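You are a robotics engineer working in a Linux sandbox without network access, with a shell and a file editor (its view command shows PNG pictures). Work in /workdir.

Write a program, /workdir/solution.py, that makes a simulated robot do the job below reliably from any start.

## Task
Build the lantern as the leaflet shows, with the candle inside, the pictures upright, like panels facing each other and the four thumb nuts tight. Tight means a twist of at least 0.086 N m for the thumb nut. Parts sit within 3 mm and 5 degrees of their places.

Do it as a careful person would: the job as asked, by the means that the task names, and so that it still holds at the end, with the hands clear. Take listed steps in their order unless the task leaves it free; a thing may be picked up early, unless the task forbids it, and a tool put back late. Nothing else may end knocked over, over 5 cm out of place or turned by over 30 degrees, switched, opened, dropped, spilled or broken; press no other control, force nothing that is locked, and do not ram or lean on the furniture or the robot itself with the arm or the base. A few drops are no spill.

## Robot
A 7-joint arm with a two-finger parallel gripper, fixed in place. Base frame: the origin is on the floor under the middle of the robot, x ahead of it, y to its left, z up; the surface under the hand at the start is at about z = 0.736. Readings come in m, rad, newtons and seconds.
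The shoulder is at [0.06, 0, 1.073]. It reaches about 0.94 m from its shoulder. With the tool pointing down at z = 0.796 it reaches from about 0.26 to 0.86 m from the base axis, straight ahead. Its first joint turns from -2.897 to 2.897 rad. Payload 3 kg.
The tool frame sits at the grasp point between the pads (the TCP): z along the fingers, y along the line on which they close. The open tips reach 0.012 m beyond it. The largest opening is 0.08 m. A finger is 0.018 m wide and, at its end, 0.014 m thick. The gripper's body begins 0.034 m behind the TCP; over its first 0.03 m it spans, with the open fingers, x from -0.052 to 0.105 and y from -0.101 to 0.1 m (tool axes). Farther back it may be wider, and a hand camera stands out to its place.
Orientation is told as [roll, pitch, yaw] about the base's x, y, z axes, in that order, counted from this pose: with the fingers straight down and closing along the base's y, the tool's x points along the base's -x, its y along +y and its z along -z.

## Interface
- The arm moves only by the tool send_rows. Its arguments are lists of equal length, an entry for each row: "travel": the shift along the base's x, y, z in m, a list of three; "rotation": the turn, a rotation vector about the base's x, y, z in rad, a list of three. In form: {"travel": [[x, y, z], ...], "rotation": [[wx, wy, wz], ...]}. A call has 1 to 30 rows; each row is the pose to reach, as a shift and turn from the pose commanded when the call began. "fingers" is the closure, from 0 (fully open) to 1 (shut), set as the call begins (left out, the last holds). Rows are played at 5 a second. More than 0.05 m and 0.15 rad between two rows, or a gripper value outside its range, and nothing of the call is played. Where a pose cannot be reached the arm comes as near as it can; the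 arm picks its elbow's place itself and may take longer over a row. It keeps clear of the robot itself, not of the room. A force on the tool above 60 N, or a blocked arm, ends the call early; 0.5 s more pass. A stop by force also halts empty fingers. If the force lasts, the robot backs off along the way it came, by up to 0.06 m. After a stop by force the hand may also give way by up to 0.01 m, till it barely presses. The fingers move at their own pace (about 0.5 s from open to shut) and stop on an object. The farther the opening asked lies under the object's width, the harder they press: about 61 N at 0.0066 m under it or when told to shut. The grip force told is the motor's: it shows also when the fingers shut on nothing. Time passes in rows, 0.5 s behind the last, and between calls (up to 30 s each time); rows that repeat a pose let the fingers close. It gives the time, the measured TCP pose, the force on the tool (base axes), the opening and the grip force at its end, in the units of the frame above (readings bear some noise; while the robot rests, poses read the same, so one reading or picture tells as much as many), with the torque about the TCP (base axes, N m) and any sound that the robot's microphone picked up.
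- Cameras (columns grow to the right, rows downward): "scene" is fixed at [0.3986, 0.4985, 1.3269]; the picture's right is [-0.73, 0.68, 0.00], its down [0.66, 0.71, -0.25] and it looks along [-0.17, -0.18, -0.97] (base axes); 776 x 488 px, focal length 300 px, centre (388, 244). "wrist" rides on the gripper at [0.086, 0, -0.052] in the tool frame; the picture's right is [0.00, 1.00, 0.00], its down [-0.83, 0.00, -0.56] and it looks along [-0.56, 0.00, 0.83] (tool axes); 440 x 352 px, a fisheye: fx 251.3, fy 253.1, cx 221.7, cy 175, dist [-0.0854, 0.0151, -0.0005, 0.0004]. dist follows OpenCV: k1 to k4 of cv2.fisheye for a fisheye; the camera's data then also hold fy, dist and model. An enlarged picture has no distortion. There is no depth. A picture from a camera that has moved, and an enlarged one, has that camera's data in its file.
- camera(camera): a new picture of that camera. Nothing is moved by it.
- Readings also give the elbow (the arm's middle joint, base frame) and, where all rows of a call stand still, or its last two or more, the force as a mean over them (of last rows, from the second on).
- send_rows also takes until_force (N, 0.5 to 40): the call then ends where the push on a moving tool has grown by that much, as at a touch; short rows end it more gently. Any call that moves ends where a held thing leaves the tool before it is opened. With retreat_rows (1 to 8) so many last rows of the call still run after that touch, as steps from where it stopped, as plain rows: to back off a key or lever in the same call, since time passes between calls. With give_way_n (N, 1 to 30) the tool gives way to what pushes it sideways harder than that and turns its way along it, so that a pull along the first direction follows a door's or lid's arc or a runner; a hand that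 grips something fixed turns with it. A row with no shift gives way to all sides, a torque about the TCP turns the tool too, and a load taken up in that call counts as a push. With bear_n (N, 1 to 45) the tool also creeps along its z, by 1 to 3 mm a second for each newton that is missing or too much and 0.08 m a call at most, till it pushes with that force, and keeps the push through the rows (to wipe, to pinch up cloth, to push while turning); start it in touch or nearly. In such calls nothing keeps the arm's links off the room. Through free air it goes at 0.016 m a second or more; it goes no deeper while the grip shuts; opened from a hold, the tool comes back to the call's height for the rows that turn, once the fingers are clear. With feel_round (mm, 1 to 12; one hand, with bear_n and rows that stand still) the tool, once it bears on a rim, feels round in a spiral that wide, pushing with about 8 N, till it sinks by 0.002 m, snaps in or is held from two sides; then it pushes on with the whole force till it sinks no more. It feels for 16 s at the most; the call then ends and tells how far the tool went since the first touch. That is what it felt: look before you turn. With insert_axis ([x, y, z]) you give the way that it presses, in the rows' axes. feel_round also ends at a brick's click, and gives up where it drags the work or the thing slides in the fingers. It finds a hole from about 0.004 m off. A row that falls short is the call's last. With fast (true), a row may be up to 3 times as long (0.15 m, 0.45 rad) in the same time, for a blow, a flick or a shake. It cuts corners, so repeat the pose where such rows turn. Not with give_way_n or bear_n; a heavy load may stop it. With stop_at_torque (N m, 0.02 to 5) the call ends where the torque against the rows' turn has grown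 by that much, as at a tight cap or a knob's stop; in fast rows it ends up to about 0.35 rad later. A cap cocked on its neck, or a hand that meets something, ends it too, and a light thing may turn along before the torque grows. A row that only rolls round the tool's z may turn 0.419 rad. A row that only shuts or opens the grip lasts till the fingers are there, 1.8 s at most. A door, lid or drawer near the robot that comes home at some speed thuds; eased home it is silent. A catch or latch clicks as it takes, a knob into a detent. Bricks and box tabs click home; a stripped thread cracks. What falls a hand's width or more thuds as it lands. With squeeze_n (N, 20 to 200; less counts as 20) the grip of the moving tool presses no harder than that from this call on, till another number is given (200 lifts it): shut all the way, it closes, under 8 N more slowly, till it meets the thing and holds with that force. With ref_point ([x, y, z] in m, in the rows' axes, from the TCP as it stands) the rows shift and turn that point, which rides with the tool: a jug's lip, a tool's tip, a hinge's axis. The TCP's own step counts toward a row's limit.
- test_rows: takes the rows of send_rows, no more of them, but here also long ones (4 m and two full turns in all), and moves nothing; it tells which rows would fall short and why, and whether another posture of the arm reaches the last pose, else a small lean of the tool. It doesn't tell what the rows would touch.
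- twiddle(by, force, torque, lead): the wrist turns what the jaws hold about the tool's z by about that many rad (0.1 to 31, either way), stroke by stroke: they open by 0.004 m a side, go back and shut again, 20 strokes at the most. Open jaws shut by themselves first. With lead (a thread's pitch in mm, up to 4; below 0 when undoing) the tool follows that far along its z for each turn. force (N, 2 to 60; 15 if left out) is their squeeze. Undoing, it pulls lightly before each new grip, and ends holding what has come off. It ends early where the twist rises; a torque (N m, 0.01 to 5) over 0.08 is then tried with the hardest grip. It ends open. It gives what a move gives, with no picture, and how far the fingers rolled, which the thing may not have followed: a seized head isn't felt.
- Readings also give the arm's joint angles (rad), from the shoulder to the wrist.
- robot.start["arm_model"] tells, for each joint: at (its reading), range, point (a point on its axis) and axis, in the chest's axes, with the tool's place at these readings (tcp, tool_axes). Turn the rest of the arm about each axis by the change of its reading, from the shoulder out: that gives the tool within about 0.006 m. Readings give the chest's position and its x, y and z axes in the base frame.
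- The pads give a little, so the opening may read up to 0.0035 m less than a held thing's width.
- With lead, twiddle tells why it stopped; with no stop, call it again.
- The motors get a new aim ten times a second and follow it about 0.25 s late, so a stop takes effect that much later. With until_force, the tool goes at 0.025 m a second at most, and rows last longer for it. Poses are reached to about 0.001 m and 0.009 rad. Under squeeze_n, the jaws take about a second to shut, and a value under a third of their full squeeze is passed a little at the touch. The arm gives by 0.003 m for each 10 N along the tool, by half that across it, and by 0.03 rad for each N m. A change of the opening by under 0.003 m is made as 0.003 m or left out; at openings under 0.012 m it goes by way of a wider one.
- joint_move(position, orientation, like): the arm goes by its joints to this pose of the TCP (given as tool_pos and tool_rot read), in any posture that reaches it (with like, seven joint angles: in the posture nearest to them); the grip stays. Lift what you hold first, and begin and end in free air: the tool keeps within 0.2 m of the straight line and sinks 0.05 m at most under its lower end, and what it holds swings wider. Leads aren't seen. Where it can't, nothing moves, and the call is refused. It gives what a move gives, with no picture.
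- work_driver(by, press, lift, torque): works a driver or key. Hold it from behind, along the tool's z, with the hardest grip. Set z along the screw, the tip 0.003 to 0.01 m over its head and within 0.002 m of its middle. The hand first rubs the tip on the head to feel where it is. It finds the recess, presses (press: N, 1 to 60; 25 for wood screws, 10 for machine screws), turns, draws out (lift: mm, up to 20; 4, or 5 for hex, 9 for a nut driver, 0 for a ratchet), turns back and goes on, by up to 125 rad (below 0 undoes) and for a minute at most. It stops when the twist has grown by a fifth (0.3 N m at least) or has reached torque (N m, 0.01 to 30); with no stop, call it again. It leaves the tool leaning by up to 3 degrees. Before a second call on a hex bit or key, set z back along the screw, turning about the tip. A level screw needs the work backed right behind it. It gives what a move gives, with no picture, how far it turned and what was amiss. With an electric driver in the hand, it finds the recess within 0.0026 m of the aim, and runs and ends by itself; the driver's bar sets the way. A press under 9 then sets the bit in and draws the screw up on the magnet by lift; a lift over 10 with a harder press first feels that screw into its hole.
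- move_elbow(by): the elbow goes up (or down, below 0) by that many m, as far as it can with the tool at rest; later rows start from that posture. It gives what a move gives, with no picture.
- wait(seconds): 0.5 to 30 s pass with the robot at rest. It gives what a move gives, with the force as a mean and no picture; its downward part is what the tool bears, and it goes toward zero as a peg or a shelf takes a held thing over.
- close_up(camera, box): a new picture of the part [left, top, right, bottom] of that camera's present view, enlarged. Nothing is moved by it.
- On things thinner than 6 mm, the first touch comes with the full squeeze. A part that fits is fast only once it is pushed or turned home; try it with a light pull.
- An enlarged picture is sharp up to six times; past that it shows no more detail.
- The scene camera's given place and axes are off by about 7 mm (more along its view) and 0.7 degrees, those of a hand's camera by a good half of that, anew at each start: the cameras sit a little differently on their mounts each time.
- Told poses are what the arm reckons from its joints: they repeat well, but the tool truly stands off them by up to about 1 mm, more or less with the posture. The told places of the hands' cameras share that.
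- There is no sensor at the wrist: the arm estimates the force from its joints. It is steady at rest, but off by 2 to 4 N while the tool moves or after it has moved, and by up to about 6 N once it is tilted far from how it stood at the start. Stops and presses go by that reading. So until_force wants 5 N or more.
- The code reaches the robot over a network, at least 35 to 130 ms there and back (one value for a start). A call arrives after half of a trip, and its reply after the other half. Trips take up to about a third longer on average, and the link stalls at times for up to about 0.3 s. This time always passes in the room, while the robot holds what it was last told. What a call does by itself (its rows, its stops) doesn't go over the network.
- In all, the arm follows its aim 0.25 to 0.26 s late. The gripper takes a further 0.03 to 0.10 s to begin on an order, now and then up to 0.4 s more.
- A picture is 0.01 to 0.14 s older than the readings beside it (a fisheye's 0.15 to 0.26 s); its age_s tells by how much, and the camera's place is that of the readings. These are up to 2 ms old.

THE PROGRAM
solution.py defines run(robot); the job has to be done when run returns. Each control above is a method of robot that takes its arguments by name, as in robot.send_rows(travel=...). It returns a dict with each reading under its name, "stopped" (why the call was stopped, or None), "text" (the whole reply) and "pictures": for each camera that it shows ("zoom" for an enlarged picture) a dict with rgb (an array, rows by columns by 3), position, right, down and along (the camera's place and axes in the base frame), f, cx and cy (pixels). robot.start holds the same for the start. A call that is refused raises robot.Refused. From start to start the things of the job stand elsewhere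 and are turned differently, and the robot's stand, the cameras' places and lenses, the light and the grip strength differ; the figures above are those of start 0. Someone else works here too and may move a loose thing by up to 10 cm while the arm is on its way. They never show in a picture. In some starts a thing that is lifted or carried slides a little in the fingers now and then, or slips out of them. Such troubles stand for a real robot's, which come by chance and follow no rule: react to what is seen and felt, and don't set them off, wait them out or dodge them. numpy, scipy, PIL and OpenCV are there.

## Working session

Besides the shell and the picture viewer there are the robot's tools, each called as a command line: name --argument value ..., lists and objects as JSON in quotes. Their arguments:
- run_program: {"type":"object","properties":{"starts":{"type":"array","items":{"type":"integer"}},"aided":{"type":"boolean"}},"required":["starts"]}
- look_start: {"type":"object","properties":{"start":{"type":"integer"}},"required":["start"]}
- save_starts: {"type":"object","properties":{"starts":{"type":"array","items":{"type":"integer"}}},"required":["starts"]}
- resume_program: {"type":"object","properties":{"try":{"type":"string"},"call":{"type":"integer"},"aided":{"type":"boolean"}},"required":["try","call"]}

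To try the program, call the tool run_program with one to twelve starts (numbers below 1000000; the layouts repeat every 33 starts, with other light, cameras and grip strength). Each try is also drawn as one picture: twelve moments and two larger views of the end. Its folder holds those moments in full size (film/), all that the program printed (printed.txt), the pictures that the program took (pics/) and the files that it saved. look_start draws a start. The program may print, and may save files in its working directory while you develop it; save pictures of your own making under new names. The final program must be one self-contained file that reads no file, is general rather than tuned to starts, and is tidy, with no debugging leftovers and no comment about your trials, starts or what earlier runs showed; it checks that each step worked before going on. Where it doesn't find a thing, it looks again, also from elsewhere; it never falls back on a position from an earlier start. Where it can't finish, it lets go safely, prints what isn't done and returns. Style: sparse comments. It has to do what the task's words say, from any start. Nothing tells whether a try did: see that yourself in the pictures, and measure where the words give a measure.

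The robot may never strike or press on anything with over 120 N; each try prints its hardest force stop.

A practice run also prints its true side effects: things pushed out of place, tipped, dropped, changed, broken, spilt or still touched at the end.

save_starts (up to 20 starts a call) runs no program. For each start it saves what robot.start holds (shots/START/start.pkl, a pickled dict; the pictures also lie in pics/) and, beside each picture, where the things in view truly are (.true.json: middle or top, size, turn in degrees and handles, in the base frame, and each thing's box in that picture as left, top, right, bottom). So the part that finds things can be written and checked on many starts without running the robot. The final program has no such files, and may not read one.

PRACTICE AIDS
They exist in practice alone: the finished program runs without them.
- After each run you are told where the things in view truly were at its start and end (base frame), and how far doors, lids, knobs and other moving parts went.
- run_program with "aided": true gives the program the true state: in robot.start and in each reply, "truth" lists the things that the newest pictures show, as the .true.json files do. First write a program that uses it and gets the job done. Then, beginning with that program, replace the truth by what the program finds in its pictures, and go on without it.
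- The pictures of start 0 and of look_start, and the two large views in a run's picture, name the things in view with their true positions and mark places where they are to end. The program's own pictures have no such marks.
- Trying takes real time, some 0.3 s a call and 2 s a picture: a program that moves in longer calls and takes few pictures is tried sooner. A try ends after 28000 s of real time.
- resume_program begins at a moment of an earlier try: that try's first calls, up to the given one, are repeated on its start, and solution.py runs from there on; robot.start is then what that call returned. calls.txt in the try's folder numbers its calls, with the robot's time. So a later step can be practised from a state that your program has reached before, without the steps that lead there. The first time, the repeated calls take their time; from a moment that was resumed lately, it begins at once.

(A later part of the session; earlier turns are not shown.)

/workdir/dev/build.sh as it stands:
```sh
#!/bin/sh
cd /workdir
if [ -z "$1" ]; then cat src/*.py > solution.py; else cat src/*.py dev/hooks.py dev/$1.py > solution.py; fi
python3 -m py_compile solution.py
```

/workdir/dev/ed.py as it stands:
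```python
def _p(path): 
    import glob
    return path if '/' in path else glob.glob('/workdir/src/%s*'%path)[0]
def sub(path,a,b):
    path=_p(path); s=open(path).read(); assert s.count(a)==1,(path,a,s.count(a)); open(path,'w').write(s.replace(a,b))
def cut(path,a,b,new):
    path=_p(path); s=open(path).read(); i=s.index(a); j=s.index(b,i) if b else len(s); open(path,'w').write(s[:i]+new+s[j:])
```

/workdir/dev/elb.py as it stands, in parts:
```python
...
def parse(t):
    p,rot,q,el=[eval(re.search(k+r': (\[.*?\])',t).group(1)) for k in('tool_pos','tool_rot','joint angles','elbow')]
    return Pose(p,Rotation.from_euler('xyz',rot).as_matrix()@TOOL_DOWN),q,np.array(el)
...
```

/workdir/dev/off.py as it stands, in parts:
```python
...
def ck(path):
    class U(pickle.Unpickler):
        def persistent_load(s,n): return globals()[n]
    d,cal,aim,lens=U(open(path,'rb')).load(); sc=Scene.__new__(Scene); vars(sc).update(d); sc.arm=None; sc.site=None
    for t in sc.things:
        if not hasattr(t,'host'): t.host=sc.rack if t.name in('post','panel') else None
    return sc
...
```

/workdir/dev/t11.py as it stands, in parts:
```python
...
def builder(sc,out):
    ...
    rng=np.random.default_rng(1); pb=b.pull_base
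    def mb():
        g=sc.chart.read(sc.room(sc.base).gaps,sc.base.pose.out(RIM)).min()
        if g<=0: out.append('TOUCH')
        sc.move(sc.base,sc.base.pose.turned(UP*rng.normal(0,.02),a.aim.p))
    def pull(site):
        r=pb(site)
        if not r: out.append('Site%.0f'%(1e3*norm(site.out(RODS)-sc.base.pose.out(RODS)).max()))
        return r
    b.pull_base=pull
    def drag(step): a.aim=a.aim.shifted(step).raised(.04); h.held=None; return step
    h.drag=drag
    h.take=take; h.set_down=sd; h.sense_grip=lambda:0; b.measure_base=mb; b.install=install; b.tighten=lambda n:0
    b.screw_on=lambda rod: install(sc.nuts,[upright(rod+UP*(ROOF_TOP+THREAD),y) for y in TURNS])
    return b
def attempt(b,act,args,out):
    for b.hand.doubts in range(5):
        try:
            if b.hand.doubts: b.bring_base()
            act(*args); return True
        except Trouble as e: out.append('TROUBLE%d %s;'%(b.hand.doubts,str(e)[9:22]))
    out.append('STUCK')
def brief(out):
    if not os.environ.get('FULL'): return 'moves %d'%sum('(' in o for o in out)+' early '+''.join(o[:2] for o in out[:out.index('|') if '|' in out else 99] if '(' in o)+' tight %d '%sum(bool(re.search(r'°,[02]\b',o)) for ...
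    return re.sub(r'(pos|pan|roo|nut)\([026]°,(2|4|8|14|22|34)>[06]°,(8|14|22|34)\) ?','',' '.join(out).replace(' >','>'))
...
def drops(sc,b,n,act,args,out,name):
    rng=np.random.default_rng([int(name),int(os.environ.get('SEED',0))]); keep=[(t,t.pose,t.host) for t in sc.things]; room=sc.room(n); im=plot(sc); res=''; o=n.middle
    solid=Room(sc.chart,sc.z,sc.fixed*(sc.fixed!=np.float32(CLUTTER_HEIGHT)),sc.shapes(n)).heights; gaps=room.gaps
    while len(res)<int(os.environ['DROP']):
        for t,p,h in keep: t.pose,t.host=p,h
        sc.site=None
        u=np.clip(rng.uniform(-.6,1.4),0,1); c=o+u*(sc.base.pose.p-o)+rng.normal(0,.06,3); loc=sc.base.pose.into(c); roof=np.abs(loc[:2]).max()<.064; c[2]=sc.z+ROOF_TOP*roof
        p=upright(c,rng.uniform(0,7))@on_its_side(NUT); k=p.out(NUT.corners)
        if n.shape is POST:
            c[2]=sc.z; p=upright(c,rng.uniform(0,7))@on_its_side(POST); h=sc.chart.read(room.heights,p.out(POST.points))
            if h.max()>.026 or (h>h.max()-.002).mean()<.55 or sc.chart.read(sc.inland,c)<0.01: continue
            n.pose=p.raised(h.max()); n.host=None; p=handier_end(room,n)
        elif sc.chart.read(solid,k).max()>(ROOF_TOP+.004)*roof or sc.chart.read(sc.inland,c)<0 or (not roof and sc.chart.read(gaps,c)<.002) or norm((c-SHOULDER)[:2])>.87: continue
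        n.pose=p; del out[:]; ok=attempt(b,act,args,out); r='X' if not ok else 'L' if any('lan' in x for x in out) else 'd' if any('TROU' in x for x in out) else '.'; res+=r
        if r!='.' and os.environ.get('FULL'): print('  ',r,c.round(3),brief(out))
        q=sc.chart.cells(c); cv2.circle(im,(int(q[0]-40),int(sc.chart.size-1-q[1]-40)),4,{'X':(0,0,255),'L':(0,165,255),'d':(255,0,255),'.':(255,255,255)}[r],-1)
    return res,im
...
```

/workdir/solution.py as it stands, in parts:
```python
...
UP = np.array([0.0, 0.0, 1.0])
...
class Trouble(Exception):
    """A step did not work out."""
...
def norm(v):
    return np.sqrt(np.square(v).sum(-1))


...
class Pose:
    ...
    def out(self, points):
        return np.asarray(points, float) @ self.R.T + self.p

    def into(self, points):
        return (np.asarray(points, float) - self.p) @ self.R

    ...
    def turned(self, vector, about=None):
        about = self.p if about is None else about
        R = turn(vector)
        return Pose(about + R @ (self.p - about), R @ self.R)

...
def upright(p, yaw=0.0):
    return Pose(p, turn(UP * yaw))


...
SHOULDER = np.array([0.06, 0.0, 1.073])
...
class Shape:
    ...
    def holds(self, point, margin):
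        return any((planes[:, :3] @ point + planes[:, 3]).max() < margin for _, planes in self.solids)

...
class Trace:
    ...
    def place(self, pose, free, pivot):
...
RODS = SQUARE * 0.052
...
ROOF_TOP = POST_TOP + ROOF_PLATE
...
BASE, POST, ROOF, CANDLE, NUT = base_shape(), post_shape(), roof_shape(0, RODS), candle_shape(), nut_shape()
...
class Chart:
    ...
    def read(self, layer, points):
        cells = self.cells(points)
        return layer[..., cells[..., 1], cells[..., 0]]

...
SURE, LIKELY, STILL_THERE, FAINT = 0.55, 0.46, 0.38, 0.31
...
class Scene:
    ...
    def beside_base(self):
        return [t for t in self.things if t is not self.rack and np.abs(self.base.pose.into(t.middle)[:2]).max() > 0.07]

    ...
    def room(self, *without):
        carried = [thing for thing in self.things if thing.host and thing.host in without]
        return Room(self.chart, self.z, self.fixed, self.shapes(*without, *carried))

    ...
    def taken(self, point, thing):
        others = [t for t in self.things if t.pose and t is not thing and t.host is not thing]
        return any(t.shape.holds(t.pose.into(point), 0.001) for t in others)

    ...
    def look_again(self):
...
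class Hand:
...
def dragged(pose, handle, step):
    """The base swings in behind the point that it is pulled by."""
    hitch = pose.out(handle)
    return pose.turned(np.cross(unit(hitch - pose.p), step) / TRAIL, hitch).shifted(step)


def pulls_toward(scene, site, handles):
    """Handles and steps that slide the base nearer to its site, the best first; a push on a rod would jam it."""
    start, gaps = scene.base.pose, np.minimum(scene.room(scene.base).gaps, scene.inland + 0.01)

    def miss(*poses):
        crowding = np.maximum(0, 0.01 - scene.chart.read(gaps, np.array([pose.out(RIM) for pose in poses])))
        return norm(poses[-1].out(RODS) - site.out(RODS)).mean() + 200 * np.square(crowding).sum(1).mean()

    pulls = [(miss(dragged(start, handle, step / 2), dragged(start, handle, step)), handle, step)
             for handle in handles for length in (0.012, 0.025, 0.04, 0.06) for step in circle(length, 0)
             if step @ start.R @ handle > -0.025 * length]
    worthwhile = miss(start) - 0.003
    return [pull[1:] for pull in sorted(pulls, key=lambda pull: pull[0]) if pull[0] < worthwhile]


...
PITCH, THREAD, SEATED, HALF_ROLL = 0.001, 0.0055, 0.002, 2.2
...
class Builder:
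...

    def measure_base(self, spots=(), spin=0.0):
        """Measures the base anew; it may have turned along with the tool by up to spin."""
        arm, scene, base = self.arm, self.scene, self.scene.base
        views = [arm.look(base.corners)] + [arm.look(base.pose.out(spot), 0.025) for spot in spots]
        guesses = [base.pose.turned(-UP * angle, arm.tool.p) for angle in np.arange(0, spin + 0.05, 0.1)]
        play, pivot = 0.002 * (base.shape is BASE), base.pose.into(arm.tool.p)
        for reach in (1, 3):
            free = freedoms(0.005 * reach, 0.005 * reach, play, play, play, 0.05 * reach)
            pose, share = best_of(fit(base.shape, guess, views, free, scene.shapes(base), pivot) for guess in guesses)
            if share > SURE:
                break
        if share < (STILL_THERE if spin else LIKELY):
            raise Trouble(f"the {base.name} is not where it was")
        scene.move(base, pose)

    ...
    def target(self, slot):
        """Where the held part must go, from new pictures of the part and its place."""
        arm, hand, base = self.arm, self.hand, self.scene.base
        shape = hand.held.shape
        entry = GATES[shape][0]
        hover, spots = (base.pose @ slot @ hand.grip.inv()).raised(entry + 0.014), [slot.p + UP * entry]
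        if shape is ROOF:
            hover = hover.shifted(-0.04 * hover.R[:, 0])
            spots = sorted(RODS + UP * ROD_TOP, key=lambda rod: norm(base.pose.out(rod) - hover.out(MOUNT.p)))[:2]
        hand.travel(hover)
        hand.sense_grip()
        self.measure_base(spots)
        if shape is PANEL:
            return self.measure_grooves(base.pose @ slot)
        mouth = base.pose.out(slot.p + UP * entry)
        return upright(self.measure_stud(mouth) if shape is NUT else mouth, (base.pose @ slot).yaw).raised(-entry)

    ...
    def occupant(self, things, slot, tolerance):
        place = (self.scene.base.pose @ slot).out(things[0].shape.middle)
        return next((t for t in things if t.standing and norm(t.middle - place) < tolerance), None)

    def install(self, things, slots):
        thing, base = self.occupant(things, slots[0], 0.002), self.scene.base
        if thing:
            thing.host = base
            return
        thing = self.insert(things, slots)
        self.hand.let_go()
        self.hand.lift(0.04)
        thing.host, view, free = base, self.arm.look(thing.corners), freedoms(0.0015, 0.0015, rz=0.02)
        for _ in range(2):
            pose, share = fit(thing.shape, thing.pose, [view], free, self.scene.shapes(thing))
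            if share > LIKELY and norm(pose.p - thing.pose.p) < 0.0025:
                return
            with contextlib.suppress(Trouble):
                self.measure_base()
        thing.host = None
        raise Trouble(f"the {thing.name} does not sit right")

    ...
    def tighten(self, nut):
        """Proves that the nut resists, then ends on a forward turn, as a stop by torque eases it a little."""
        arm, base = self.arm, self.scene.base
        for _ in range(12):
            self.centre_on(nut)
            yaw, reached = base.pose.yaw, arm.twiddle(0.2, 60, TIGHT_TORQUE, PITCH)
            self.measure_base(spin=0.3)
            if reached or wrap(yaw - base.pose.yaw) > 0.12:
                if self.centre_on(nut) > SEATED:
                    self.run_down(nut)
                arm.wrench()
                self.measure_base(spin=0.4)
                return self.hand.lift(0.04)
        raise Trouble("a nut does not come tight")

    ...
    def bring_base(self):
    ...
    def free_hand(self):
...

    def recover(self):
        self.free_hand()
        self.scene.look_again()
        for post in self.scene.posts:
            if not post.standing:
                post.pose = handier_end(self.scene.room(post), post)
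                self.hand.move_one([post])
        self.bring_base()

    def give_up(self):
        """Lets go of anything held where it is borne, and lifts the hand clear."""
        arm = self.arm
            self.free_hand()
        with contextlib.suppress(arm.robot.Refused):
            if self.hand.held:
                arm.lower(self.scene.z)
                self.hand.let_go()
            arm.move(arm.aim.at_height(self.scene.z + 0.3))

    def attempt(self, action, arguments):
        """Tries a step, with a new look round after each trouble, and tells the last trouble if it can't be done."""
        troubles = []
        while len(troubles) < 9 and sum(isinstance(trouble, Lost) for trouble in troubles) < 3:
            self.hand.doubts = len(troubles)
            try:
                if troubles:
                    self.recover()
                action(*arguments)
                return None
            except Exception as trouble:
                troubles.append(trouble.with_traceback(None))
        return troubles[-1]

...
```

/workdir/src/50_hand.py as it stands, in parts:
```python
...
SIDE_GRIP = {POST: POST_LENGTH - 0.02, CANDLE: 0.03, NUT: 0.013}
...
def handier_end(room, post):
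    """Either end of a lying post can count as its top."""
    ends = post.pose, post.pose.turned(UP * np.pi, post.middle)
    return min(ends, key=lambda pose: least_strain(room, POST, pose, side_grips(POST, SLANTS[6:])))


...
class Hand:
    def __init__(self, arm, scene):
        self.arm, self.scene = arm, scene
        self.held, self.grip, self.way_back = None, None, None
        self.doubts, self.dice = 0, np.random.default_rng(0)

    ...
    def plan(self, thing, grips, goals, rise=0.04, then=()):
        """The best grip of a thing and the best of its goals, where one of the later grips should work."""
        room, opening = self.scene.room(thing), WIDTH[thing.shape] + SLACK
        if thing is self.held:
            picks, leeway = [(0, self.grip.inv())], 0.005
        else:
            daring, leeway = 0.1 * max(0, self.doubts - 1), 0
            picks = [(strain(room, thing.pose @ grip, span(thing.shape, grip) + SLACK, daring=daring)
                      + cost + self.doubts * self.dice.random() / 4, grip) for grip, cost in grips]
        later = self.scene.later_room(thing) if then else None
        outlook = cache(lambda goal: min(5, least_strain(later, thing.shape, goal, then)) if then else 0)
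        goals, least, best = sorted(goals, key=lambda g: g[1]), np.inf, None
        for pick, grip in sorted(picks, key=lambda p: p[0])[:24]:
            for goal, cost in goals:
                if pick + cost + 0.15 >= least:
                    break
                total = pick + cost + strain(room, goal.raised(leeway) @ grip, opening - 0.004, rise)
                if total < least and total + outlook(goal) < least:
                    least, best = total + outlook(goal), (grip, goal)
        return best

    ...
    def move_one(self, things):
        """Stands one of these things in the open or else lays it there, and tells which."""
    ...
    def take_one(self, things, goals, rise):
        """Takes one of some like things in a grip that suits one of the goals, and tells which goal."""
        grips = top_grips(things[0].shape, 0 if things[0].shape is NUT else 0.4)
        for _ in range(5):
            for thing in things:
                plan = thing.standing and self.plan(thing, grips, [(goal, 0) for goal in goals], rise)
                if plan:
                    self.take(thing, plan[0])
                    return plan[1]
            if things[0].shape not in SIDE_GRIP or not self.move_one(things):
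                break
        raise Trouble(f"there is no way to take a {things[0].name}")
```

View /workdir/v/a.png

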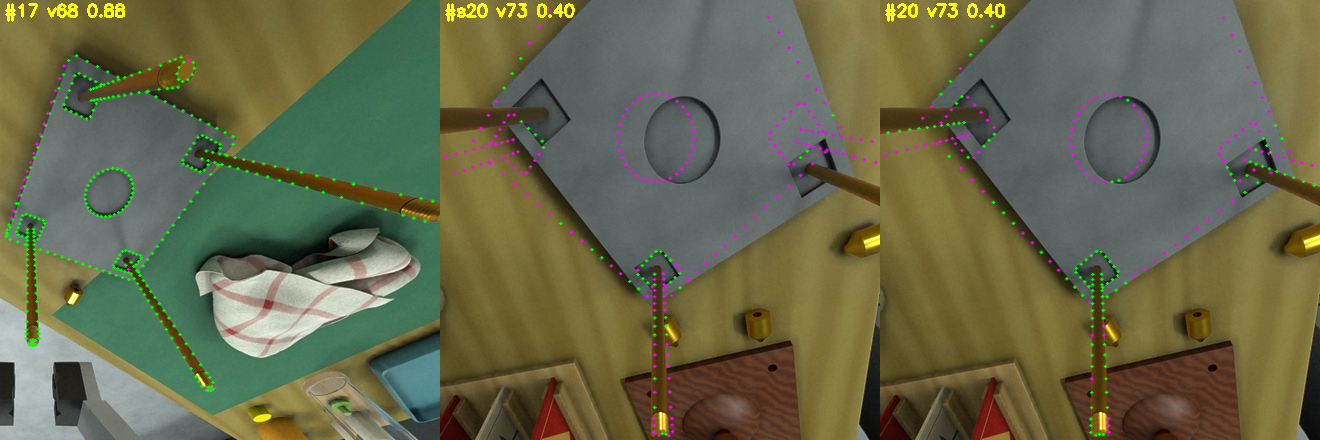

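```bash
cd /workdir && cp -r src dev/src056_backup && PYTHONPATH=dev python3 - <<'E'
from ed import *
sub('45','t.shape.holds(t.pose.into(point), 0.001) for t in others','t.shape.holds(t.pose.into(point), 0.006) for t in others')
sub('50','self.doubts, self.dice = 0, np','self.doubts, self.dead_ends, self.dice = 0, 0, np')
sub('50','0.1 * max(0, self.doubts - 1), 0','0.1 * max(0, self.dead_ends - 1), 0')
sub('50','''        for _ in range(5):
            for thing in things:''','''        movable = [thing for thing in things if thing.shape in SIDE_GRIP]
        for _ in range(5):
            stood = [thing for thing in things if thing.standing]
            for thing in stood:''')
sub('50','plan = thing.standing and self.plan(thing, grips,','plan = self.plan(thing, grips,')
sub('50','''            if things[0].shape not in SIDE_GRIP or not self.move_one(things):
                break
''','''            moved = self.move_one(movable)
            if not moved or moved in stood and not movable.count(moved):
                break
''')
cut('50','''            if not moved or moved in stood''','''        raise Trouble(f"there is no way''','''            if not moved:
                break
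            if moved in stood:
                movable = []
        self.dead_ends += 1
''')
sub('60','''        troubles = []
        while''','''        troubles, self.hand.dead_ends = [], 0
        while''')
sub('60','''    def measure_base(self, spots=(), spin=0.0):
        """Measures the base anew; it may have turned along with the tool by up to spin."""''','''    def measure_base(self, spots=(), spins=(0,), enough=LIKELY):
        """Measures the base anew; it may have turned about the tool by any of these angles."""''')
sub('60','turned(-UP * angle, arm.tool.p) for angle in np.arange(0, spin + 0.05, 0.1)]','turned(UP * angle, arm.tool.p) for angle in spins]')
sub('60','share < (STILL_THERE if spin else LIKELY):','share < enough:')
sub('60','self.measure_base(spin=0.3)','self.measure_base(spins=np.linspace(0, -0.3, 4), enough=STILL_THERE)')
sub('60','self.measure_base(spin=0.4)','self.measure_base(spins=np.linspace(0, -0.4, 5), enough=STILL_THERE)')
sub('60','''made))
                self.measure_base()''','''made))
                self.measure_base(spins=np.linspace(-0.2, 0.2, 5))''')
cut('60','''    def recover(self):''','''    def give_up''','''    def recover(self):
        """Looks round, then clears away what has fallen onto the base and stands fallen posts up."""
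        scene = self.scene
        self.free_hand()
        scene.look_again()
        for thing in scene.things:
            if thing.stray and thing.shape is POST:
                thing.pose = handier_end(scene.room(thing), thing)
            if thing.stray and not thing.standing and (thing.shape is POST or thing not in scene.beside_base()):
                self.hand.move_one([thing])
        self.bring_base()

''')
sub('55','''200 * np.square(crowding).sum(1).mean()''','''200 * np.square(crowding).sum()''')
sub('55','''    pulls = [(miss(dragged(start, handle, step / 2), dragged(start, handle, step)), handle, step)''','''    pulls = [(miss(*[dragged(start, handle, step * k / 3) for k in (1, 2, 3)]), handle, step)''')
sub('55','worthwhile = miss(start) - 0.003','worthwhile = miss(start, start, start) - 0.003')
s=open('/workdir/dev/t11.py').read().replace('def mb():','def mb(**k):').replace("""    for b.hand.doubts in range(5):""","""    b.hand.dead_ends=0
    for b.hand.doubts in range(6):""").replace("            if b.hand.doubts: b.bring_base()\n","            if b.hand.doubts or first: b.recover()\n").replace("def attempt(b,act,args,out):","def attempt(b,act,args,out,first=False):").replace("ok=attempt(b,act,args,out);","ok=attempt(b,act,args,out,True);").replace("    h.take=take;","    b.free_hand=sc.look_again=lambda:0\n    h.take=take;")
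open('/workdir/dev/t11.py','w').write(s)
E
sed -n '/def take_one/,$p' src/50_hand.py; dev/build.sh; awk 'length>120' solution.py; cd dev; cat > t12.py <<'E'
from t11 import *
os.environ['FULL']='1'
for r,k in [a.split(':') for a in sys.argv[1:]]:
    sc=ck('/workdir/runs/%s/ck%s.pkl'%(r,k)); out=[]; b=builder(sc,out)
    rods=sorted(RODS,key=lambda rod:-norm(sc.base.pose.out(rod)-SHOULDER))
    for rod in rods:
        if not b.occupant(sc.nuts,upright(rod+UP*(ROOF_TOP+THREAD),0),.008): attempt(b,b.screw_on,(rod,),out,True)
    print(r,brief(out))
E
timeout 400 python3 t12.py 056_start1224:1131 056_start1250:600 056_start1232:872
```

```text
    def take_one(self, things, goals, rise):
        """Takes one of some like things in a grip that suits one of the goals, and tells which goal."""
        grips = top_grips(things[0].shape, 0 if things[0].shape is NUT else 0.4)
        movable = [thing for thing in things if thing.shape in SIDE_GRIP]
        for _ in range(5):
            stood = [thing for thing in things if thing.standing]
            for thing in stood:
                plan = self.plan(thing, grips, [(goal, 0) for goal in goals], rise)
                if plan:
                    self.take(thing, plan[0])
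                    return plan[1]
            moved = self.move_one(movable)
            if not moved:
                break
            if moved in stood:
                movable = []
        self.dead_ends += 1
        raise Trouble(f"there is no way to take a {things[0].name}")


056_start1224 n3(39°,0>11°,22 h20 d232 LIE) n3(11°,8>79°,4 h20 d254 up) 
056_start1250 n0(3°,4>44°,14 h20 d332 LIE) n0(11°,14>79°,2 h20 d302 up) n1(22°,8>68°,2 h20 d177 up) n2(22°,8>68°,2 h20 d214 up) n3(11°,14>11°,34 h20 d143 LIE) n3(11°,22>79°,4 h20 d278 up) 
056_start1232 TROUBLE0 no way to tak; TROUBLE1 no way to tak; TROUBLE2 no way to tak; TROUBLE3 no way to tak; TROUBLE4 no way to tak; TROUBLE5 no way to tak; STUCK
```

```bash
cd /workdir/dev; timeout 570 python3 t11.py 0 2 3 4 6 8 9 10 11 12 13 14 15 16 17 20 2>&1 | sed 's/moves//; s/early//; s/tight [0-9]*//' | tail -20
```

```text
0 19  22  babaca  Site8
2 23  24  n2n3bababaca  Site4
3 21  25  babacaca  Site5
4 23  23  n1n3bababaca  Site3
6 29  27  can0n1bababababaca  Site4
8 26  26  can2bababacan3  Site7
10 22  23  babaca  Site6
9 28  26  can2babababaca  Site6
11 28  24  can2bababaca  Site6
12 26  27  n0n1babababacaca  Site5
14 32  34  n0n1n2babababababaca  Site7 Site7 TROUBLE0 no way to tak; Site6
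13 41  26  can0n1n2n3bababaca  Site9 SHORT4
15 22  25  n3bababaca  Site8
16 26  27  can2bababababacan3  Site9
17 18  23  n1n3babaca  Site5
20 47  27  can0n2n3babababacan1  Site3
```

```bash
cd /workdir/dev; timeout 570 python3 t11.py 21 25 26 29 30 31 32 30:1 30:2 14:1 14:2 13:1 20:1 16:1 9:1 6:1 2>&1 | sed 's/moves//; s/early//; s/tight [0-9]*//' | tail -20
```

```text
25 22  25  n1babababaca  Site5
21 22  25  n3babababaca  Site9
26 27  25  n0n2bababaca  Site5
29 33  27  n0n1n2babababacaca  Site5 SHORT9
31 21  25  n1n2bababaca  Site2
32 20  23  bababaca  Site8
30 52  38  n3bacan0n2n3babababababababaca  Site27 Site4 TROUBLE0 no way to tak; Site29
30:1 37  31  babacan0n2n3babababababaca  Site3 Site3
30:2 39  35  bacan0n2n3babababababacan0  Site4 Site5 TROUBLE0 no way to tak; Site20
14:1 35  35  can0n1n2babababababaca  Site7 Site7 TROUBLE0 no way to tak; Site6
14:2 31  34  n0n1babababababaca  Site7 Site7 TROUBLE0 no way to tak; Site6
20:1 31  27  n0n1n2n3babababacaca  Site5
13:1 45  32  can0n1n2n3bababababababababaca  Site3 Site3 SHORT4
16:1 36  27  n0n2n3bababababaca  Site5
9:1 32  26  can2babababaca  Site6
6:1 28  27  can0n1bababababaca  Site4
```

```bash
cd /workdir && dev/build.sh && python3 - <<'E'
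import ast,re,collections
s=open('solution.py').read(); t=ast.parse(s)
words=collections.Counter(re.findall(r'[A-Za-z_]\w*',s))
names={n.name for n in ast.walk(t) if isinstance(n,(ast.FunctionDef,ast.ClassDef))}|{n.id for n in ast.walk(t) if isinstance(n,ast.Name) and isinstance(n.ctx,ast.Store)}|{(a.asname or a.name) for n in ast.walk(t) if isinstance(n,(ast.Import,ast.ImportFrom)) for a in n.names}|{n.attr for n in ast.walk(t) if isinstance(n,ast.Attribute) and isinstance(n.ctx,ast.Store)}
print('once:',[n for n in names if words[n]==1])
for f in ast.walk(t):
    if isinstance(f,ast.FunctionDef):
        st={n.id for n in ast.walk(f) if isinstance(n,ast.Name) and isinstance(n.ctx,ast.Store)}|{a.arg for a in f.args.args}; ld={n.id for n in ast.walk(f) if isinstance(n,ast.Name) and isinstance(n.ctx,ast.Load)}
        u=st-ld-{'_','self'}
        if u: print(f.name,u)
print(len(s.split('\n')), '\n\n\n\n' in s, re.findall(r'open\(|pickle|truth|print\(',s))
E
grep -n "#" solution.py; head -16 solution.py; cp solution.py dev/solution_057.py
```

```text
once: ['cKDTree', '__matmul__']
target {'arm'}
2006 False ['print(', 'print(', 'print(']
25:# ---------------------------------------------------------------- geometry
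73:        return Pose(self.out(other.p), 1.5 * R - 0.5 * R @ R.T @ R)  # keeps long products orthonormal
115:# ---------------------------------------------------------------- arm and hand camera
443:# ---------------------------------------------------------------- shapes and their fit to pictures
655:# ---------------------------------------------------------------- the parts, each with its origin under its middle
770:# ---------------------------------------------------------------- camera calibration
823:# ---------------------------------------------------------------- finding things anywhere on the table
904:# ---------------------------------------------------------------- obstacles
1038:# ---------------------------------------------------------------- what stands where
1344:# ---------------------------------------------------------------- picking and placing
1635:# ---------------------------------------------------------------- where to build
1713:# ---------------------------------------------------------------- the assembly
import contextlib
import copy
import itertools
from functools import cache, cached_property

import cv2
import numpy as np
from scipy import ndimage
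from scipy.optimize import least_squares
from scipy.spatial import ConvexHull, cKDTree
from scipy.spatial.transform import Rotation

UP = np.array([0.0, 0.0, 1.0])
QUARTER = np.pi / 2
```

```bash
cd /workdir && PYTHONPATH=dev python3 - <<'E'
from ed import *
sub('10','import ConvexHull, cKDTree','import ConvexHull')
sub('60','''its place."""
        arm, hand, base = self.arm, self.hand, self.scene.base
''','''its place."""
        hand, base = self.hand, self.scene.base
''')
sub('10','import contextlib\n','''"""Builds the lantern: finds the parts with the hand camera, fits them by sight and touch, and tightens the nuts."""
import contextlib
''')
E
dev/build.sh && awk 'length>120' solution.py; timeout 60 python3 -c "import solution" && cp solution.py dev/solution_057.py && grep -c hooks solution.py
```

```text
0
```

run_program --starts '[2000,2001,2002,2003,2004,2005,2006,2007,2008,2009]'

```text
start 2000: the program ran to its end; ended at 2076 s after 937 calls; force stops 0; side effects: none; picture: runs/057_start2000/film.png
truly, at the start (base frame, m): lantern base middle [0.433, -0.723, 0.825], turned -98.0 degrees; battery candle middle [0.263, -0.73, 0.777], turned 10.0 degrees; lantern roof middle [0.28, -0.497, 0.766], turned -91.0 degrees; grooved post middle [0.406, -0.415, 0.814], turned -80.0 degrees; red lantern panel middle [0.423, -0.516, 0.812], turned -80.0 degrees; grooved post middle [0.45, -0.407, 0.814], turned -80.0 degrees; cream lantern panel middle [0.467, -0.508, 0.812], turned -80.0 degrees; grooved post middle [0.495, -0.399, 0.814], turned -80.0 degrees; red lantern panel middle [0.511, -0.5, 0.812], turned -80.0 degrees; grooved post middle [0.539, -0.391, 0.814], turned -80.0 degrees; cream lantern panel middle [0.556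, -0.493, 0.812], turned -80.0 degrees; thumb nut middle [0.191, -0.74, 0.753], turned -35.0 degrees; thumb nut middle [0.328, -0.648, 0.753], turned 55.0 degrees; thumb nut middle [0.319, -0.754, 0.753], turned 129.0 degrees; thumb nut middle [0.283, -0.62, 0.753], turned 157.0 degrees; clay teapot middle [0.278, -0.258, 0.767], turned -95.0 degrees
truly, at the end (base frame, m): lantern base middle [0.314, -0.655, 0.825], turned -88.0 degrees; lantern roof middle [0.314, -0.656, 0.911], turned 2.0 degrees; grooved post middle [0.364, -0.601, 0.826], turned -177.0 degrees; red lantern panel middle [0.312, -0.603, 0.828], turned 2.0 degrees; grooved post middle [0.26, -0.604, 0.826], turned 92.0 degrees; thumb nut middle [0.26, -0.605, 0.909], turned 22.0 degrees; thumb nut middle [0.264, -0.709, 0.909], turned 134.0 degrees; thumb nut middle [0.368, -0.705, 0.909], turned 37.0 degrees; thumb nut middle [0.364, -0.601, 0.909], turned 159.0 degrees; parts rack middle [0.484, -0.47, 0.76], turned -79.0 degrees; small pitcher middle [0.36, -0.297, 0.772], turned -95.0 degrees; leaflet middle [0.729, -0.548, 0.877], turned -96.0 degrees; tea strainer middle [0.445, -0.307, 0.758], turned -95.0 degrees
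The lantern is built and its four nuts are tight.

start 2001: the program ran to its end; ended at 2231 s after 1055 calls; force stops 0; side effects: none; picture: runs/057_start2001/film.png
truly, at the start (base frame, m): lantern base middle [0.574, -0.431, 0.812], turned -86.0 degrees; battery candle middle [0.438, -0.598, 0.764], turned 24.0 degrees; lantern roof middle [0.389, -0.272, 0.754], turned -80.0 degrees; grooved post middle [0.508, -0.187, 0.802], turned -78.0 degrees; red lantern panel middle [0.529, -0.288, 0.799], turned -78.0 degrees; grooved post middle [0.552, -0.177, 0.802], turned -78.0 degrees; cream lantern panel middle [0.573, -0.278, 0.799], turned -78.0 degrees; grooved post middle [0.596, -0.167, 0.802], turned -78.0 degrees; red lantern panel middle [0.617, -0.268, 0.799], turned -78.0 degrees; grooved post middle [0.64, -0.158, 0.802], turned -78.0 degrees; cream lantern panel middle [0.661, -0.259, 0.799], turned -78.0 degrees; thumb nut middle [0.319, -0.181, 0.74], turned 17.0 degrees; thumb nut middle [0.531, -0.583, 0.74], turned 166.0 degrees; thumb nut middle [0.588, -0.575, 0.74], turned 77.0 degrees; thumb nut middle [0.69, -0.543, 0.74], turned -79.0 degrees
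truly, at the end (base frame, m): lantern base middle [0.418, -0.465, 0.812], turned -75.0 degrees; lantern roof middle [0.419, -0.465, 0.899], turned -75.0 degrees; grooved post middle [0.381, -0.529, 0.814], turned 14.0 degrees; red lantern panel middle [0.369, -0.479, 0.815], turned -75.0 degrees; grooved post middle [0.355, -0.428, 0.814], turned 15.0 degrees; thumb nut middle [0.456, -0.402, 0.896], turned 136.0 degrees; thumb nut middle [0.381, -0.529, 0.896], turned 121.0 degrees; thumb nut middle [0.482, -0.502, 0.896], turned -47.0 degrees; thumb nut middle [0.355, -0.428, 0.896], turned 142.0 degrees
The lantern is built and its four nuts are tight.

start 2002: the program ran to its end; ended at 1806 s after 813 calls; force stops 0; side effects: none; picture: runs/057_start2002/film.png
truly, at the start (base frame, m): lantern base middle [0.285, 0.495, 0.826], turned -37.0 degrees; battery candle middle [0.29, 0.318, 0.778], turned -98.0 degrees; lantern roof middle [0.07, 0.498, 0.767], turned -122.0 degrees; grooved post middle [0.068, 0.638, 0.815], turned -30.0 degrees; red lantern panel middle [0.156, 0.586, 0.813], turned -30.0 degrees; grooved post middle [0.09, 0.677, 0.815], turned -30.0 degrees; cream lantern panel middle [0.179, 0.625, 0.813], turned -30.0 degrees; grooved post middle [0.112, 0.716, 0.815], turned -30.0 degrees; red lantern panel middle [0.201, 0.664, 0.813], turned -30.0 degrees; grooved post middle [0.134, 0.755, 0.815], turned -30.0 degrees; cream lantern panel middle [0.223, 0.703, 0.813], turned -30.0 degrees; thumb nut middle [0.149, 0.427, 0.754], turned 58.0 degrees; thumb nut middle [0.361, 0.609, 0.754], turned -23.0 degrees; thumb nut middle [0.162, 0.352, 0.754], turned 89.0 degrees; thumb nut middle [0.359, 0.383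, 0.754], turned 130.0 degrees; small pitcher middle [-0.06, 0.617, 0.772], turned -34.0 degrees
truly, at the end (base frame, m): lantern base middle [0.284, 0.495, 0.826], turned -37.0 degrees; lantern roof middle [0.285, 0.495, 0.912], turned -126.0 degrees; grooved post middle [0.274, 0.567, 0.827], turned 51.0 degrees; red lantern panel middle [0.315, 0.536, 0.829], turned -36.0 degrees; grooved post middle [0.357, 0.505, 0.827], turned 53.0 degrees; grooved post middle [0.212, 0.484, 0.827], turned 53.0 degrees; red lantern panel middle [0.254, 0.453, 0.829], turned -37.0 degrees; grooved post middle [0.295, 0.422, 0.827], turned 54.0 degrees; thumb nut middle [0.295, 0.422, 0.91], turned 168.0 degrees; thumb nut middle [0.274, 0.567, 0.91], turned -89.0 degrees; thumb nut middle [0.212, 0.484, 0.91], turned -114.0 degrees; thumb nut middle [0.357, 0.505, 0.91], turned -169.0 degrees; parts rack middle [0.159, 0.662, 0.761], turned -29.0 degrees; leaflet middle [0.391, 0.772, 0.877], turned -36.0 degrees; small pitcher middle [-0.06, 0.617, 0.772], turned -34.0 degrees; tea strainer middle [-0.01, 0.686, 0.759], turned -34.0 degrees
The lantern is built and its four nuts are tight.

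start 2003: the program ran to its end; ended at 1987 s after 902 calls; force stops 0; side effects: none; picture: runs/057_start2003/film.png
truly, at the start (base frame, m): lantern base middle [0.586, 0.225, 0.815], turned -57.0 degrees; battery candle middle [0.773, 0.242, 0.767], turned -124.0 degrees; lantern roof middle [0.366, 0.29, 0.756], turned 32.0 degrees; grooved post middle [0.433, 0.437, 0.804], turned -52.0 degrees; red lantern panel middle [0.495, 0.355, 0.802], turned -52.0 degrees; grooved post middle [0.468, 0.465, 0.804], turned -52.0 degrees; cream lantern panel middle [0.531, 0.383, 0.802], turned -52.0 degrees; grooved post middle [0.504, 0.493, 0.804], turned -52.0 degrees; red lantern panel middle [0.566, 0.411, 0.802], turned -52.0 degrees; grooved post middle [0.539, 0.521, 0.804], turned -52.0 degrees; cream lantern panel middle [0.601, 0.439, 0.802], turned -52.0 degrees; thumb nut middle [0.551, 0.053, 0.743], turned -174.0 degrees; thumb nut middle [0.664, 0.328, 0.743], turned 125.0 degrees; thumb nut middle [0.484, 0.068, 0.743], turned -105.0 degrees; thumb nut middle [0.38, 0.162, 0.743], turned 33.0 degrees
truly, at the end (base frame, m): lantern base middle [0.585, 0.224, 0.815], turned -57.0 degrees; lantern roof middle [0.584, 0.224, 0.901], turned 33.0 degrees; grooved post middle [0.601, 0.296, 0.816], turned 33.0 degrees; grooved post middle [0.57, 0.152, 0.816], turned 32.0 degrees; red lantern panel middle [0.541, 0.197, 0.818], turned -58.0 degrees; grooved post middle [0.513, 0.24, 0.816], turned 124.0 degrees; cream lantern panel middle [0.557, 0.268, 0.818], turned -148.0 degrees; thumb nut middle [0.6, 0.296, 0.899], turned -31.0 degrees; thumb nut middle [0.657, 0.209, 0.899], turned -135.0 degrees; thumb nut middle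 [0.513, 0.24, 0.899], turned -154.0 degrees; thumb nut middle [0.569, 0.152, 0.899], turned -164.0 degrees; parts rack middle [0.528, 0.426, 0.75], turned -52.0 degrees; small pitcher middle [0.333, 0.454, 0.761], turned -50.0 degrees; tea strainer middle [0.4, 0.506, 0.748], turned -50.0 degrees; leaflet middle [0.846, 0.422, 0.866], turned -57.0 degrees; clay teapot middle [0.247, 0.423, 0.757], turned -50.0 degrees
The lantern is built and its four nuts are tight.

start 2004: the program ran to its end; ended at 2138 s after 993 calls; force stops 0; side effects: none; picture: runs/057_start2004/film.png
truly, at the start (base frame, m): lantern base middle [0.632, 0.457, 0.827], turned 166.0 degrees; battery candle middle [0.663, 0.328, 0.779], turned 62.0 degrees; lantern roof middle [0.409, 0.375, 0.768], turned -13.0 degrees; grooved post middle [0.354, 0.503, 0.816], turned -9.0 degrees; red lantern panel middle [0.456, 0.486, 0.814], turned -9.0 degrees; grooved post middle [0.361, 0.548, 0.816], turned -9.0 degrees; cream lantern panel middle [0.463, 0.53, 0.814], turned -9.0 degrees; grooved post middle [0.368, 0.592, 0.816], turned -9.0 degrees; red lantern panel middle [0.469, 0.575, 0.814], turned -9.0 degrees; grooved post middle [0.375, 0.636, 0.816], turned -9.0 degrees; cream lantern panel middle [0.476, 0.619, 0.814], turned -9.0 degrees; thumb nut middle [0.625, 0.6, 0.755], turned 44.0 degrees; thumb nut middle [0.537, 0.325, 0.755], turned 6.0 degrees; thumb nut middle [0.68, 0.256, 0.755], turned -168.0 degrees; thumb nut middle [0.603, 0.311, 0.755], turned -117.0 degrees
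truly, at the end (base frame, m): lantern base middle [0.644, 0.381, 0.827], turned 137.0 degrees; lantern roof middle [0.645, 0.38, 0.913], turned -43.0 degrees; grooved post middle [0.642, 0.454, 0.828], turned 47.0 degrees; grooved post middle [0.647, 0.307, 0.828], turned 45.0 degrees; red lantern panel middle [0.609, 0.343, 0.83], turned -43.0 degrees; grooved post middle [0.571, 0.378, 0.828], turned 47.0 degrees; cream lantern panel middle [0.607, 0.416, 0.83], turned 47.0 degrees; thumb nut middle [0.642, 0.454, 0.911], turned 169.0 degrees; thumb nut middle [0.571, 0.378, 0.911], turned 152.0 degrees; thumb nut middle [0.646, 0.307, 0.911], turned 18.0 degrees; thumb nut middle [0.718, 0.383, 0.911], turned -166.0 degrees; parts rack middle [0.431, 0.562, 0.762], turned -12.0 degrees; small pitcher middle [0.262, 0.435, 0.773], turned -7.0 degrees
The lantern is built and its four nuts are tight.

start 2005: the program ran to its end; ended at 1936 s after 907 calls; force stops 0; side effects: none; picture: runs/057_start2005/film.png
truly, at the start (base frame, m): lantern base middle [0.583, 0.112, 0.815], turned -76.0 degrees; battery candle middle [0.382, 0.092, 0.767], turned -35.0 degrees; lantern roof middle [0.428, 0.26, 0.757], turned -95.0 degrees; grooved post middle [0.548, 0.378, 0.805], turned -78.0 degrees; red lantern panel middle [0.568, 0.277, 0.802], turned -78.0 degrees; grooved post middle [0.592, 0.388, 0.805], turned -78.0 degrees; cream lantern panel middle [0.612, 0.287, 0.802], turned -78.0 degrees; grooved post middle [0.636, 0.397, 0.805], turned -78.0 degrees; red lantern panel middle [0.656, 0.296, 0.802], turned -78.0 degrees; grooved post middle [0.68, 0.407, 0.805], turned -78.0 degrees; cream lantern panel middle [0.7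, 0.306, 0.802], turned -78.0 degrees; thumb nut middle [0.54, -0.015, 0.743], turned 59.0 degrees; thumb nut middle [0.732, 0.197, 0.743], turned 80.0 degrees; thumb nut middle [0.472, 0.148, 0.743], turned -153.0 degrees; thumb nut middle [0.59, -0.012, 0.743], turned 126.0 degrees; small pitcher middle [0.442, 0.426, 0.762], turned -76.0 degrees
truly, at the end (base frame, m): lantern base middle [0.716, -0.008, 0.815], turned -76.0 degrees; lantern roof middle [0.716, -0.008, 0.902], turned -166.0 degrees; red lantern panel middle [0.666, -0.021, 0.818], turned -76.0 degrees; grooved post middle [0.754, 0.055, 0.817], turned 14.0 degrees; cream lantern panel middle [0.705, 0.043, 0.818], turned -166.0 degrees; grooved post middle [0.678, -0.071, 0.817], turned 13.0 degrees; grooved post middle [0.653, 0.03, 0.817], turned 14.0 degrees; thumb nut middle [0.678, -0.071, 0.899], turned -106.0 degrees; thumb nut middle [0.653, 0.03, 0.899], turned 180.0 degrees; thumb nut middle [0.779, -0.046, 0.899], turned 170.0 degrees; thumb nut middle [0.754, 0.055, 0.899], turned 144.0 degrees; leaflet middle [0.88, 0.194, 0.867], turned -75.0 degrees; tea towel middle [0.664, -0.218, 0.754], its own corners [[0.75, -0.194, 0.737], [0.735, -0.29, 0.735], [0.733, -0.256, 0.768], [0.58, -0.171, 0.735]], 25% lying open; parts rack middle [0.627, 0.326, 0.751], turned -78.0 degrees
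The lantern is built and its four nuts are tight.

start 2006: the program ran to its end; ended at 1927 s after 902 calls; force stops 0; side effects: none; picture: runs/057_start2006/film.png
truly, at the start (base frame, m): lantern base middle [0.599, 0.592, 0.811], turned -146.0 degrees; battery candle middle [0.44, 0.694, 0.763], turned 68.0 degrees; lantern roof middle [0.307, 0.46, 0.753], turned 105.0 degrees; grooved post middle [0.22, 0.576, 0.801], turned 12.0 degrees; red lantern panel middle [0.321, 0.595, 0.798], turned 12.0 degrees; grooved post middle [0.211, 0.62, 0.801], turned 12.0 degrees; cream lantern panel middle [0.312, 0.639, 0.798], turned 12.0 degrees; grooved post middle [0.202, 0.664, 0.801], turned 12.0 degrees; red lantern panel middle [0.303, 0.683, 0.798], turned 12.0 degrees; grooved post middle [0.193, 0.708, 0.801], turned 12.0 degrees; cream lantern panel middle [0.294, 0.727, 0.798], turned 12.0 degrees; thumb nut middle [0.463, 0.624, 0.739], turned 7.0 degrees; thumb nut middle [0.474, 0.38, 0.739], turned 111.0 degrees; thumb nut middle [0.428, 0.413, 0.739], turned 15.0 degrees; thumb nut middle [0.47, 0.518, 0.739], turned -57.0 degrees
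truly, at the end (base frame, m): lantern base middle [0.524, 0.518, 0.811], turned -147.0 degrees; lantern roof middle [0.524, 0.518, 0.898], turned 123.0 degrees; grooved post middle [0.539, 0.59, 0.813], turned 32.0 degrees; cream lantern panel middle [0.497, 0.562, 0.814], turned -147.0 degrees; grooved post middle [0.452, 0.533, 0.813], turned 33.0 degrees; red lantern panel middle [0.481, 0.488, 0.814], turned 123.0 degrees; grooved post middle [0.509, 0.446, 0.813], turned 33.0 degrees; thumb nut middle [0.539, 0.59, 0.895], turned -158.0 degrees; thumb nut middle [0.508, 0.446, 0.895], turned -147.0 degrees; thumb nut middle [0.452, 0.533, 0.895], turned 138.0 degrees; thumb nut middle [0.596, 0.503, 0.895], turned -144.0 degrees; parts rack middle [0.273, 0.654, 0.747], turned 12.0 degrees
The lantern is built and its four nuts are tight.

start 2007: the program ran to its end; ended at 2011 s after 908 calls; force stops 0; side effects: none; picture: runs/057_start2007/film.png
truly, at the start (base frame, m): lantern base middle [0.577, 0.315, 0.82], turned -49.0 degrees; battery candle middle [0.624, 0.177, 0.772], turned 82.0 degrees; lantern roof middle [0.358, 0.376, 0.761], turned -46.0 degrees; grooved post middle [0.399, 0.499, 0.809], turned -43.0 degrees; red lantern panel middle [0.473, 0.427, 0.807], turned -43.0 degrees; grooved post middle [0.43, 0.531, 0.809], turned -43.0 degrees; cream lantern panel middle [0.504, 0.459, 0.807], turned -43.0 degrees; grooved post middle [0.461, 0.564, 0.809], turned -43.0 degrees; red lantern panel middle [0.535, 0.492, 0.807], turned -43.0 degrees; grooved post middle [0.492, 0.597, 0.809], turned -43.0 degrees; cream lantern panel middle [0.566, 0.525, 0.807], turned -43.0 degrees; thumb nut middle [0.447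, 0.236, 0.748], turned 107.0 degrees; thumb nut middle [0.762, 0.291, 0.748], turned -172.0 degrees; thumb nut middle [0.664, 0.232, 0.748], turned -8.0 degrees; thumb nut middle [0.552, 0.172, 0.748], turned 21.0 degrees; tasting cup middle [0.155, 0.552, 0.757], turned -48.0 degrees
truly, at the end (base frame, m): lantern base middle [0.577, 0.314, 0.82], turned -51.0 degrees; lantern roof middle [0.578, 0.314, 0.906], turned -51.0 degrees; grooved post middle [0.585, 0.387, 0.821], turned 39.0 degrees; cream lantern panel middle [0.544, 0.354, 0.823], turned 38.0 degrees; grooved post middle [0.504, 0.321, 0.821], turned 129.0 degrees; thumb nut middle [0.569, 0.241, 0.904], turned -142.0 degrees; thumb nut middle [0.584, 0.387, 0.904], turned 173.0 degrees; thumb nut middle [0.65, 0.306, 0.904], turned 177.0 degrees; thumb nut middle [0.504, 0.321, 0.904], turned -115.0 degrees; leaflet middle [0.748, 0.57, 0.872], turned -54.0 degrees; parts rack middle [0.494, 0.5, 0.755], turned -44.0 degrees; tea strainer middle [0.371, 0.583, 0.753], turned -48.0 degrees; small pitcher middle [0.306, 0.528, 0.766], turned -48.0 degrees
The lantern is built and its four nuts are tight.

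start 2008: the program ran to its end; ended at 2101 s after 917 calls; force stops 0; side effects: none; picture: runs/057_start2008/film.png
truly, at the start (base frame, m): lantern base middle [0.356, 0.501, 0.826], turned -32.0 degrees; battery candle middle [0.434, 0.599, 0.778], turned 1.0 degrees; lantern roof middle [0.142, 0.486, 0.768], turned -39.0 degrees; grooved post middle [0.152, 0.668, 0.816], turned -38.0 degrees; red lantern panel middle [0.233, 0.604, 0.813], turned -38.0 degrees; grooved post middle [0.179, 0.704, 0.816], turned -38.0 degrees; cream lantern panel middle [0.26, 0.64, 0.813], turned -38.0 degrees; grooved post middle [0.207, 0.74, 0.816], turned -38.0 degrees; red lantern panel middle [0.287, 0.675, 0.813], turned -38.0 degrees; grooved post middle [0.234, 0.775, 0.816], turned -38.0 degrees; cream lantern panel middle [0.315, 0.711, 0.813], turned -38.0 degrees; thumb nut middle [0.375, 0.35, 0.754], turned -91.0 degrees; thumb nut middle [0.479, 0.435, 0.754], turned 31.0 degrees; thumb nut middle [0.263, 0.368, 0.754], turned -42.0 degrees; thumb nut middle [0.233, 0.417, 0.754], turned 130.0 degrees; clay teapot middle [-0.032, 0.571, 0.768], turned -33.0 degrees
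truly, at the end (base frame, m): lantern base middle [0.381, 0.497, 0.826], turned -34.0 degrees; lantern roof middle [0.382, 0.498, 0.913], turned -34.0 degrees; grooved post middle [0.309, 0.482, 0.828], turned 56.0 degrees; red lantern panel middle [0.353, 0.453, 0.829], turned -34.0 degrees; grooved post middle [0.396, 0.425, 0.828], turned 148.0 degrees; thumb nut middle [0.367, 0.57, 0.91], turned -128.0 degrees; thumb nut middle [0.309, 0.483, 0.91], turned -96.0 degrees; thumb nut middle [0.396, 0.425, 0.91], turned -128.0 degrees; thumb nut middle [0.453, 0.512, 0.91], turned 146.0 degrees; tea towel middle [0.638, 0.297, 0.765], its own corners [[0.686, 0.372, 0.748], [0.739, 0.292, 0.746], [0.715, 0.315, 0.78], [0.545, 0.276, 0.747]], 25% lying open; leaflet middle [0.527, 0.761, 0.878], turned -35.0 degrees; parts rack middle [0.247, 0.68, 0.762], turned -38.0 degrees
The lantern is built and its four nuts are tight.

start 2009: the program ran to its end; ended at 2067 s after 927 calls; force stops 0; side effects: none; picture: runs/057_start2009/film.png
truly, at the start (base frame, m): lantern base middle [0.623, 0.511, 0.825], turned -2.0 degrees; battery candle middle [0.751, 0.444, 0.777], turned 12.0 degrees; lantern roof middle [0.41, 0.413, 0.767], turned -16.0 degrees; grooved post middle [0.372, 0.554, 0.815], turned -5.0 degrees; red lantern panel middle [0.475, 0.543, 0.812], turned -5.0 degrees; grooved post middle [0.376, 0.599, 0.815], turned -5.0 degrees; cream lantern panel middle [0.479, 0.588, 0.812], turned -5.0 degrees; grooved post middle [0.38, 0.644, 0.815], turned -5.0 degrees; red lantern panel middle [0.483, 0.633, 0.812], turned -5.0 degrees; grooved post middle [0.384, 0.688, 0.815], turned -5.0 degrees; cream lantern panel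 middle [0.487, 0.677, 0.812], turned -5.0 degrees; thumb nut middle [0.522, 0.304, 0.753], turned -60.0 degrees; thumb nut middle [0.643, 0.37, 0.753], turned 39.0 degrees; thumb nut middle [0.561, 0.347, 0.753], turned 2.0 degrees; thumb nut middle [0.564, 0.41, 0.753], turned 64.0 degrees; tea caddy middle [0.211, 0.564, 0.772], turned -3.0 degrees
truly, at the end (base frame, m): lantern base middle [0.611, 0.411, 0.825], turned 12.0 degrees; lantern roof middle [0.612, 0.412, 0.912], turned 12.0 degrees; grooved post middle [0.652, 0.473, 0.827], turned 103.0 degrees; red lantern panel middle [0.602, 0.462, 0.828], turned -168.0 degrees; grooved post middle [0.673, 0.371, 0.827], turned 101.0 degrees; cream lantern panel middle [0.561, 0.402, 0.828], turned 102.0 degrees; grooved post middle [0.55, 0.452, 0.827], turned 103.0 degrees; red lantern panel middle [0.623, 0.361, 0.828], turned 12.0 degrees; grooved post middle [0.571, 0.35, 0.827], turned 101.0 degrees; thumb nut middle [0.571, 0.35, 0.909], turned 23.0 degrees; thumb nut middle [0.55, 0.452, 0.909], turned 11.0 degrees; thumb nut middle [0.673, 0.371, 0.909], turned 69.0 degrees; thumb nut middle [0.652, 0.473, 0.909], turned -89.0 degrees; parts rack middle [0.446, 0.615, 0.761], turned -5.0 degrees; small pitcher middle [0.283, 0.475, 0.772], turned -3.0 degrees; clay teapot middle [0.247, 0.392, 0.767], turned -3.0 degrees
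The lantern is built and its four nuts are tight.
```

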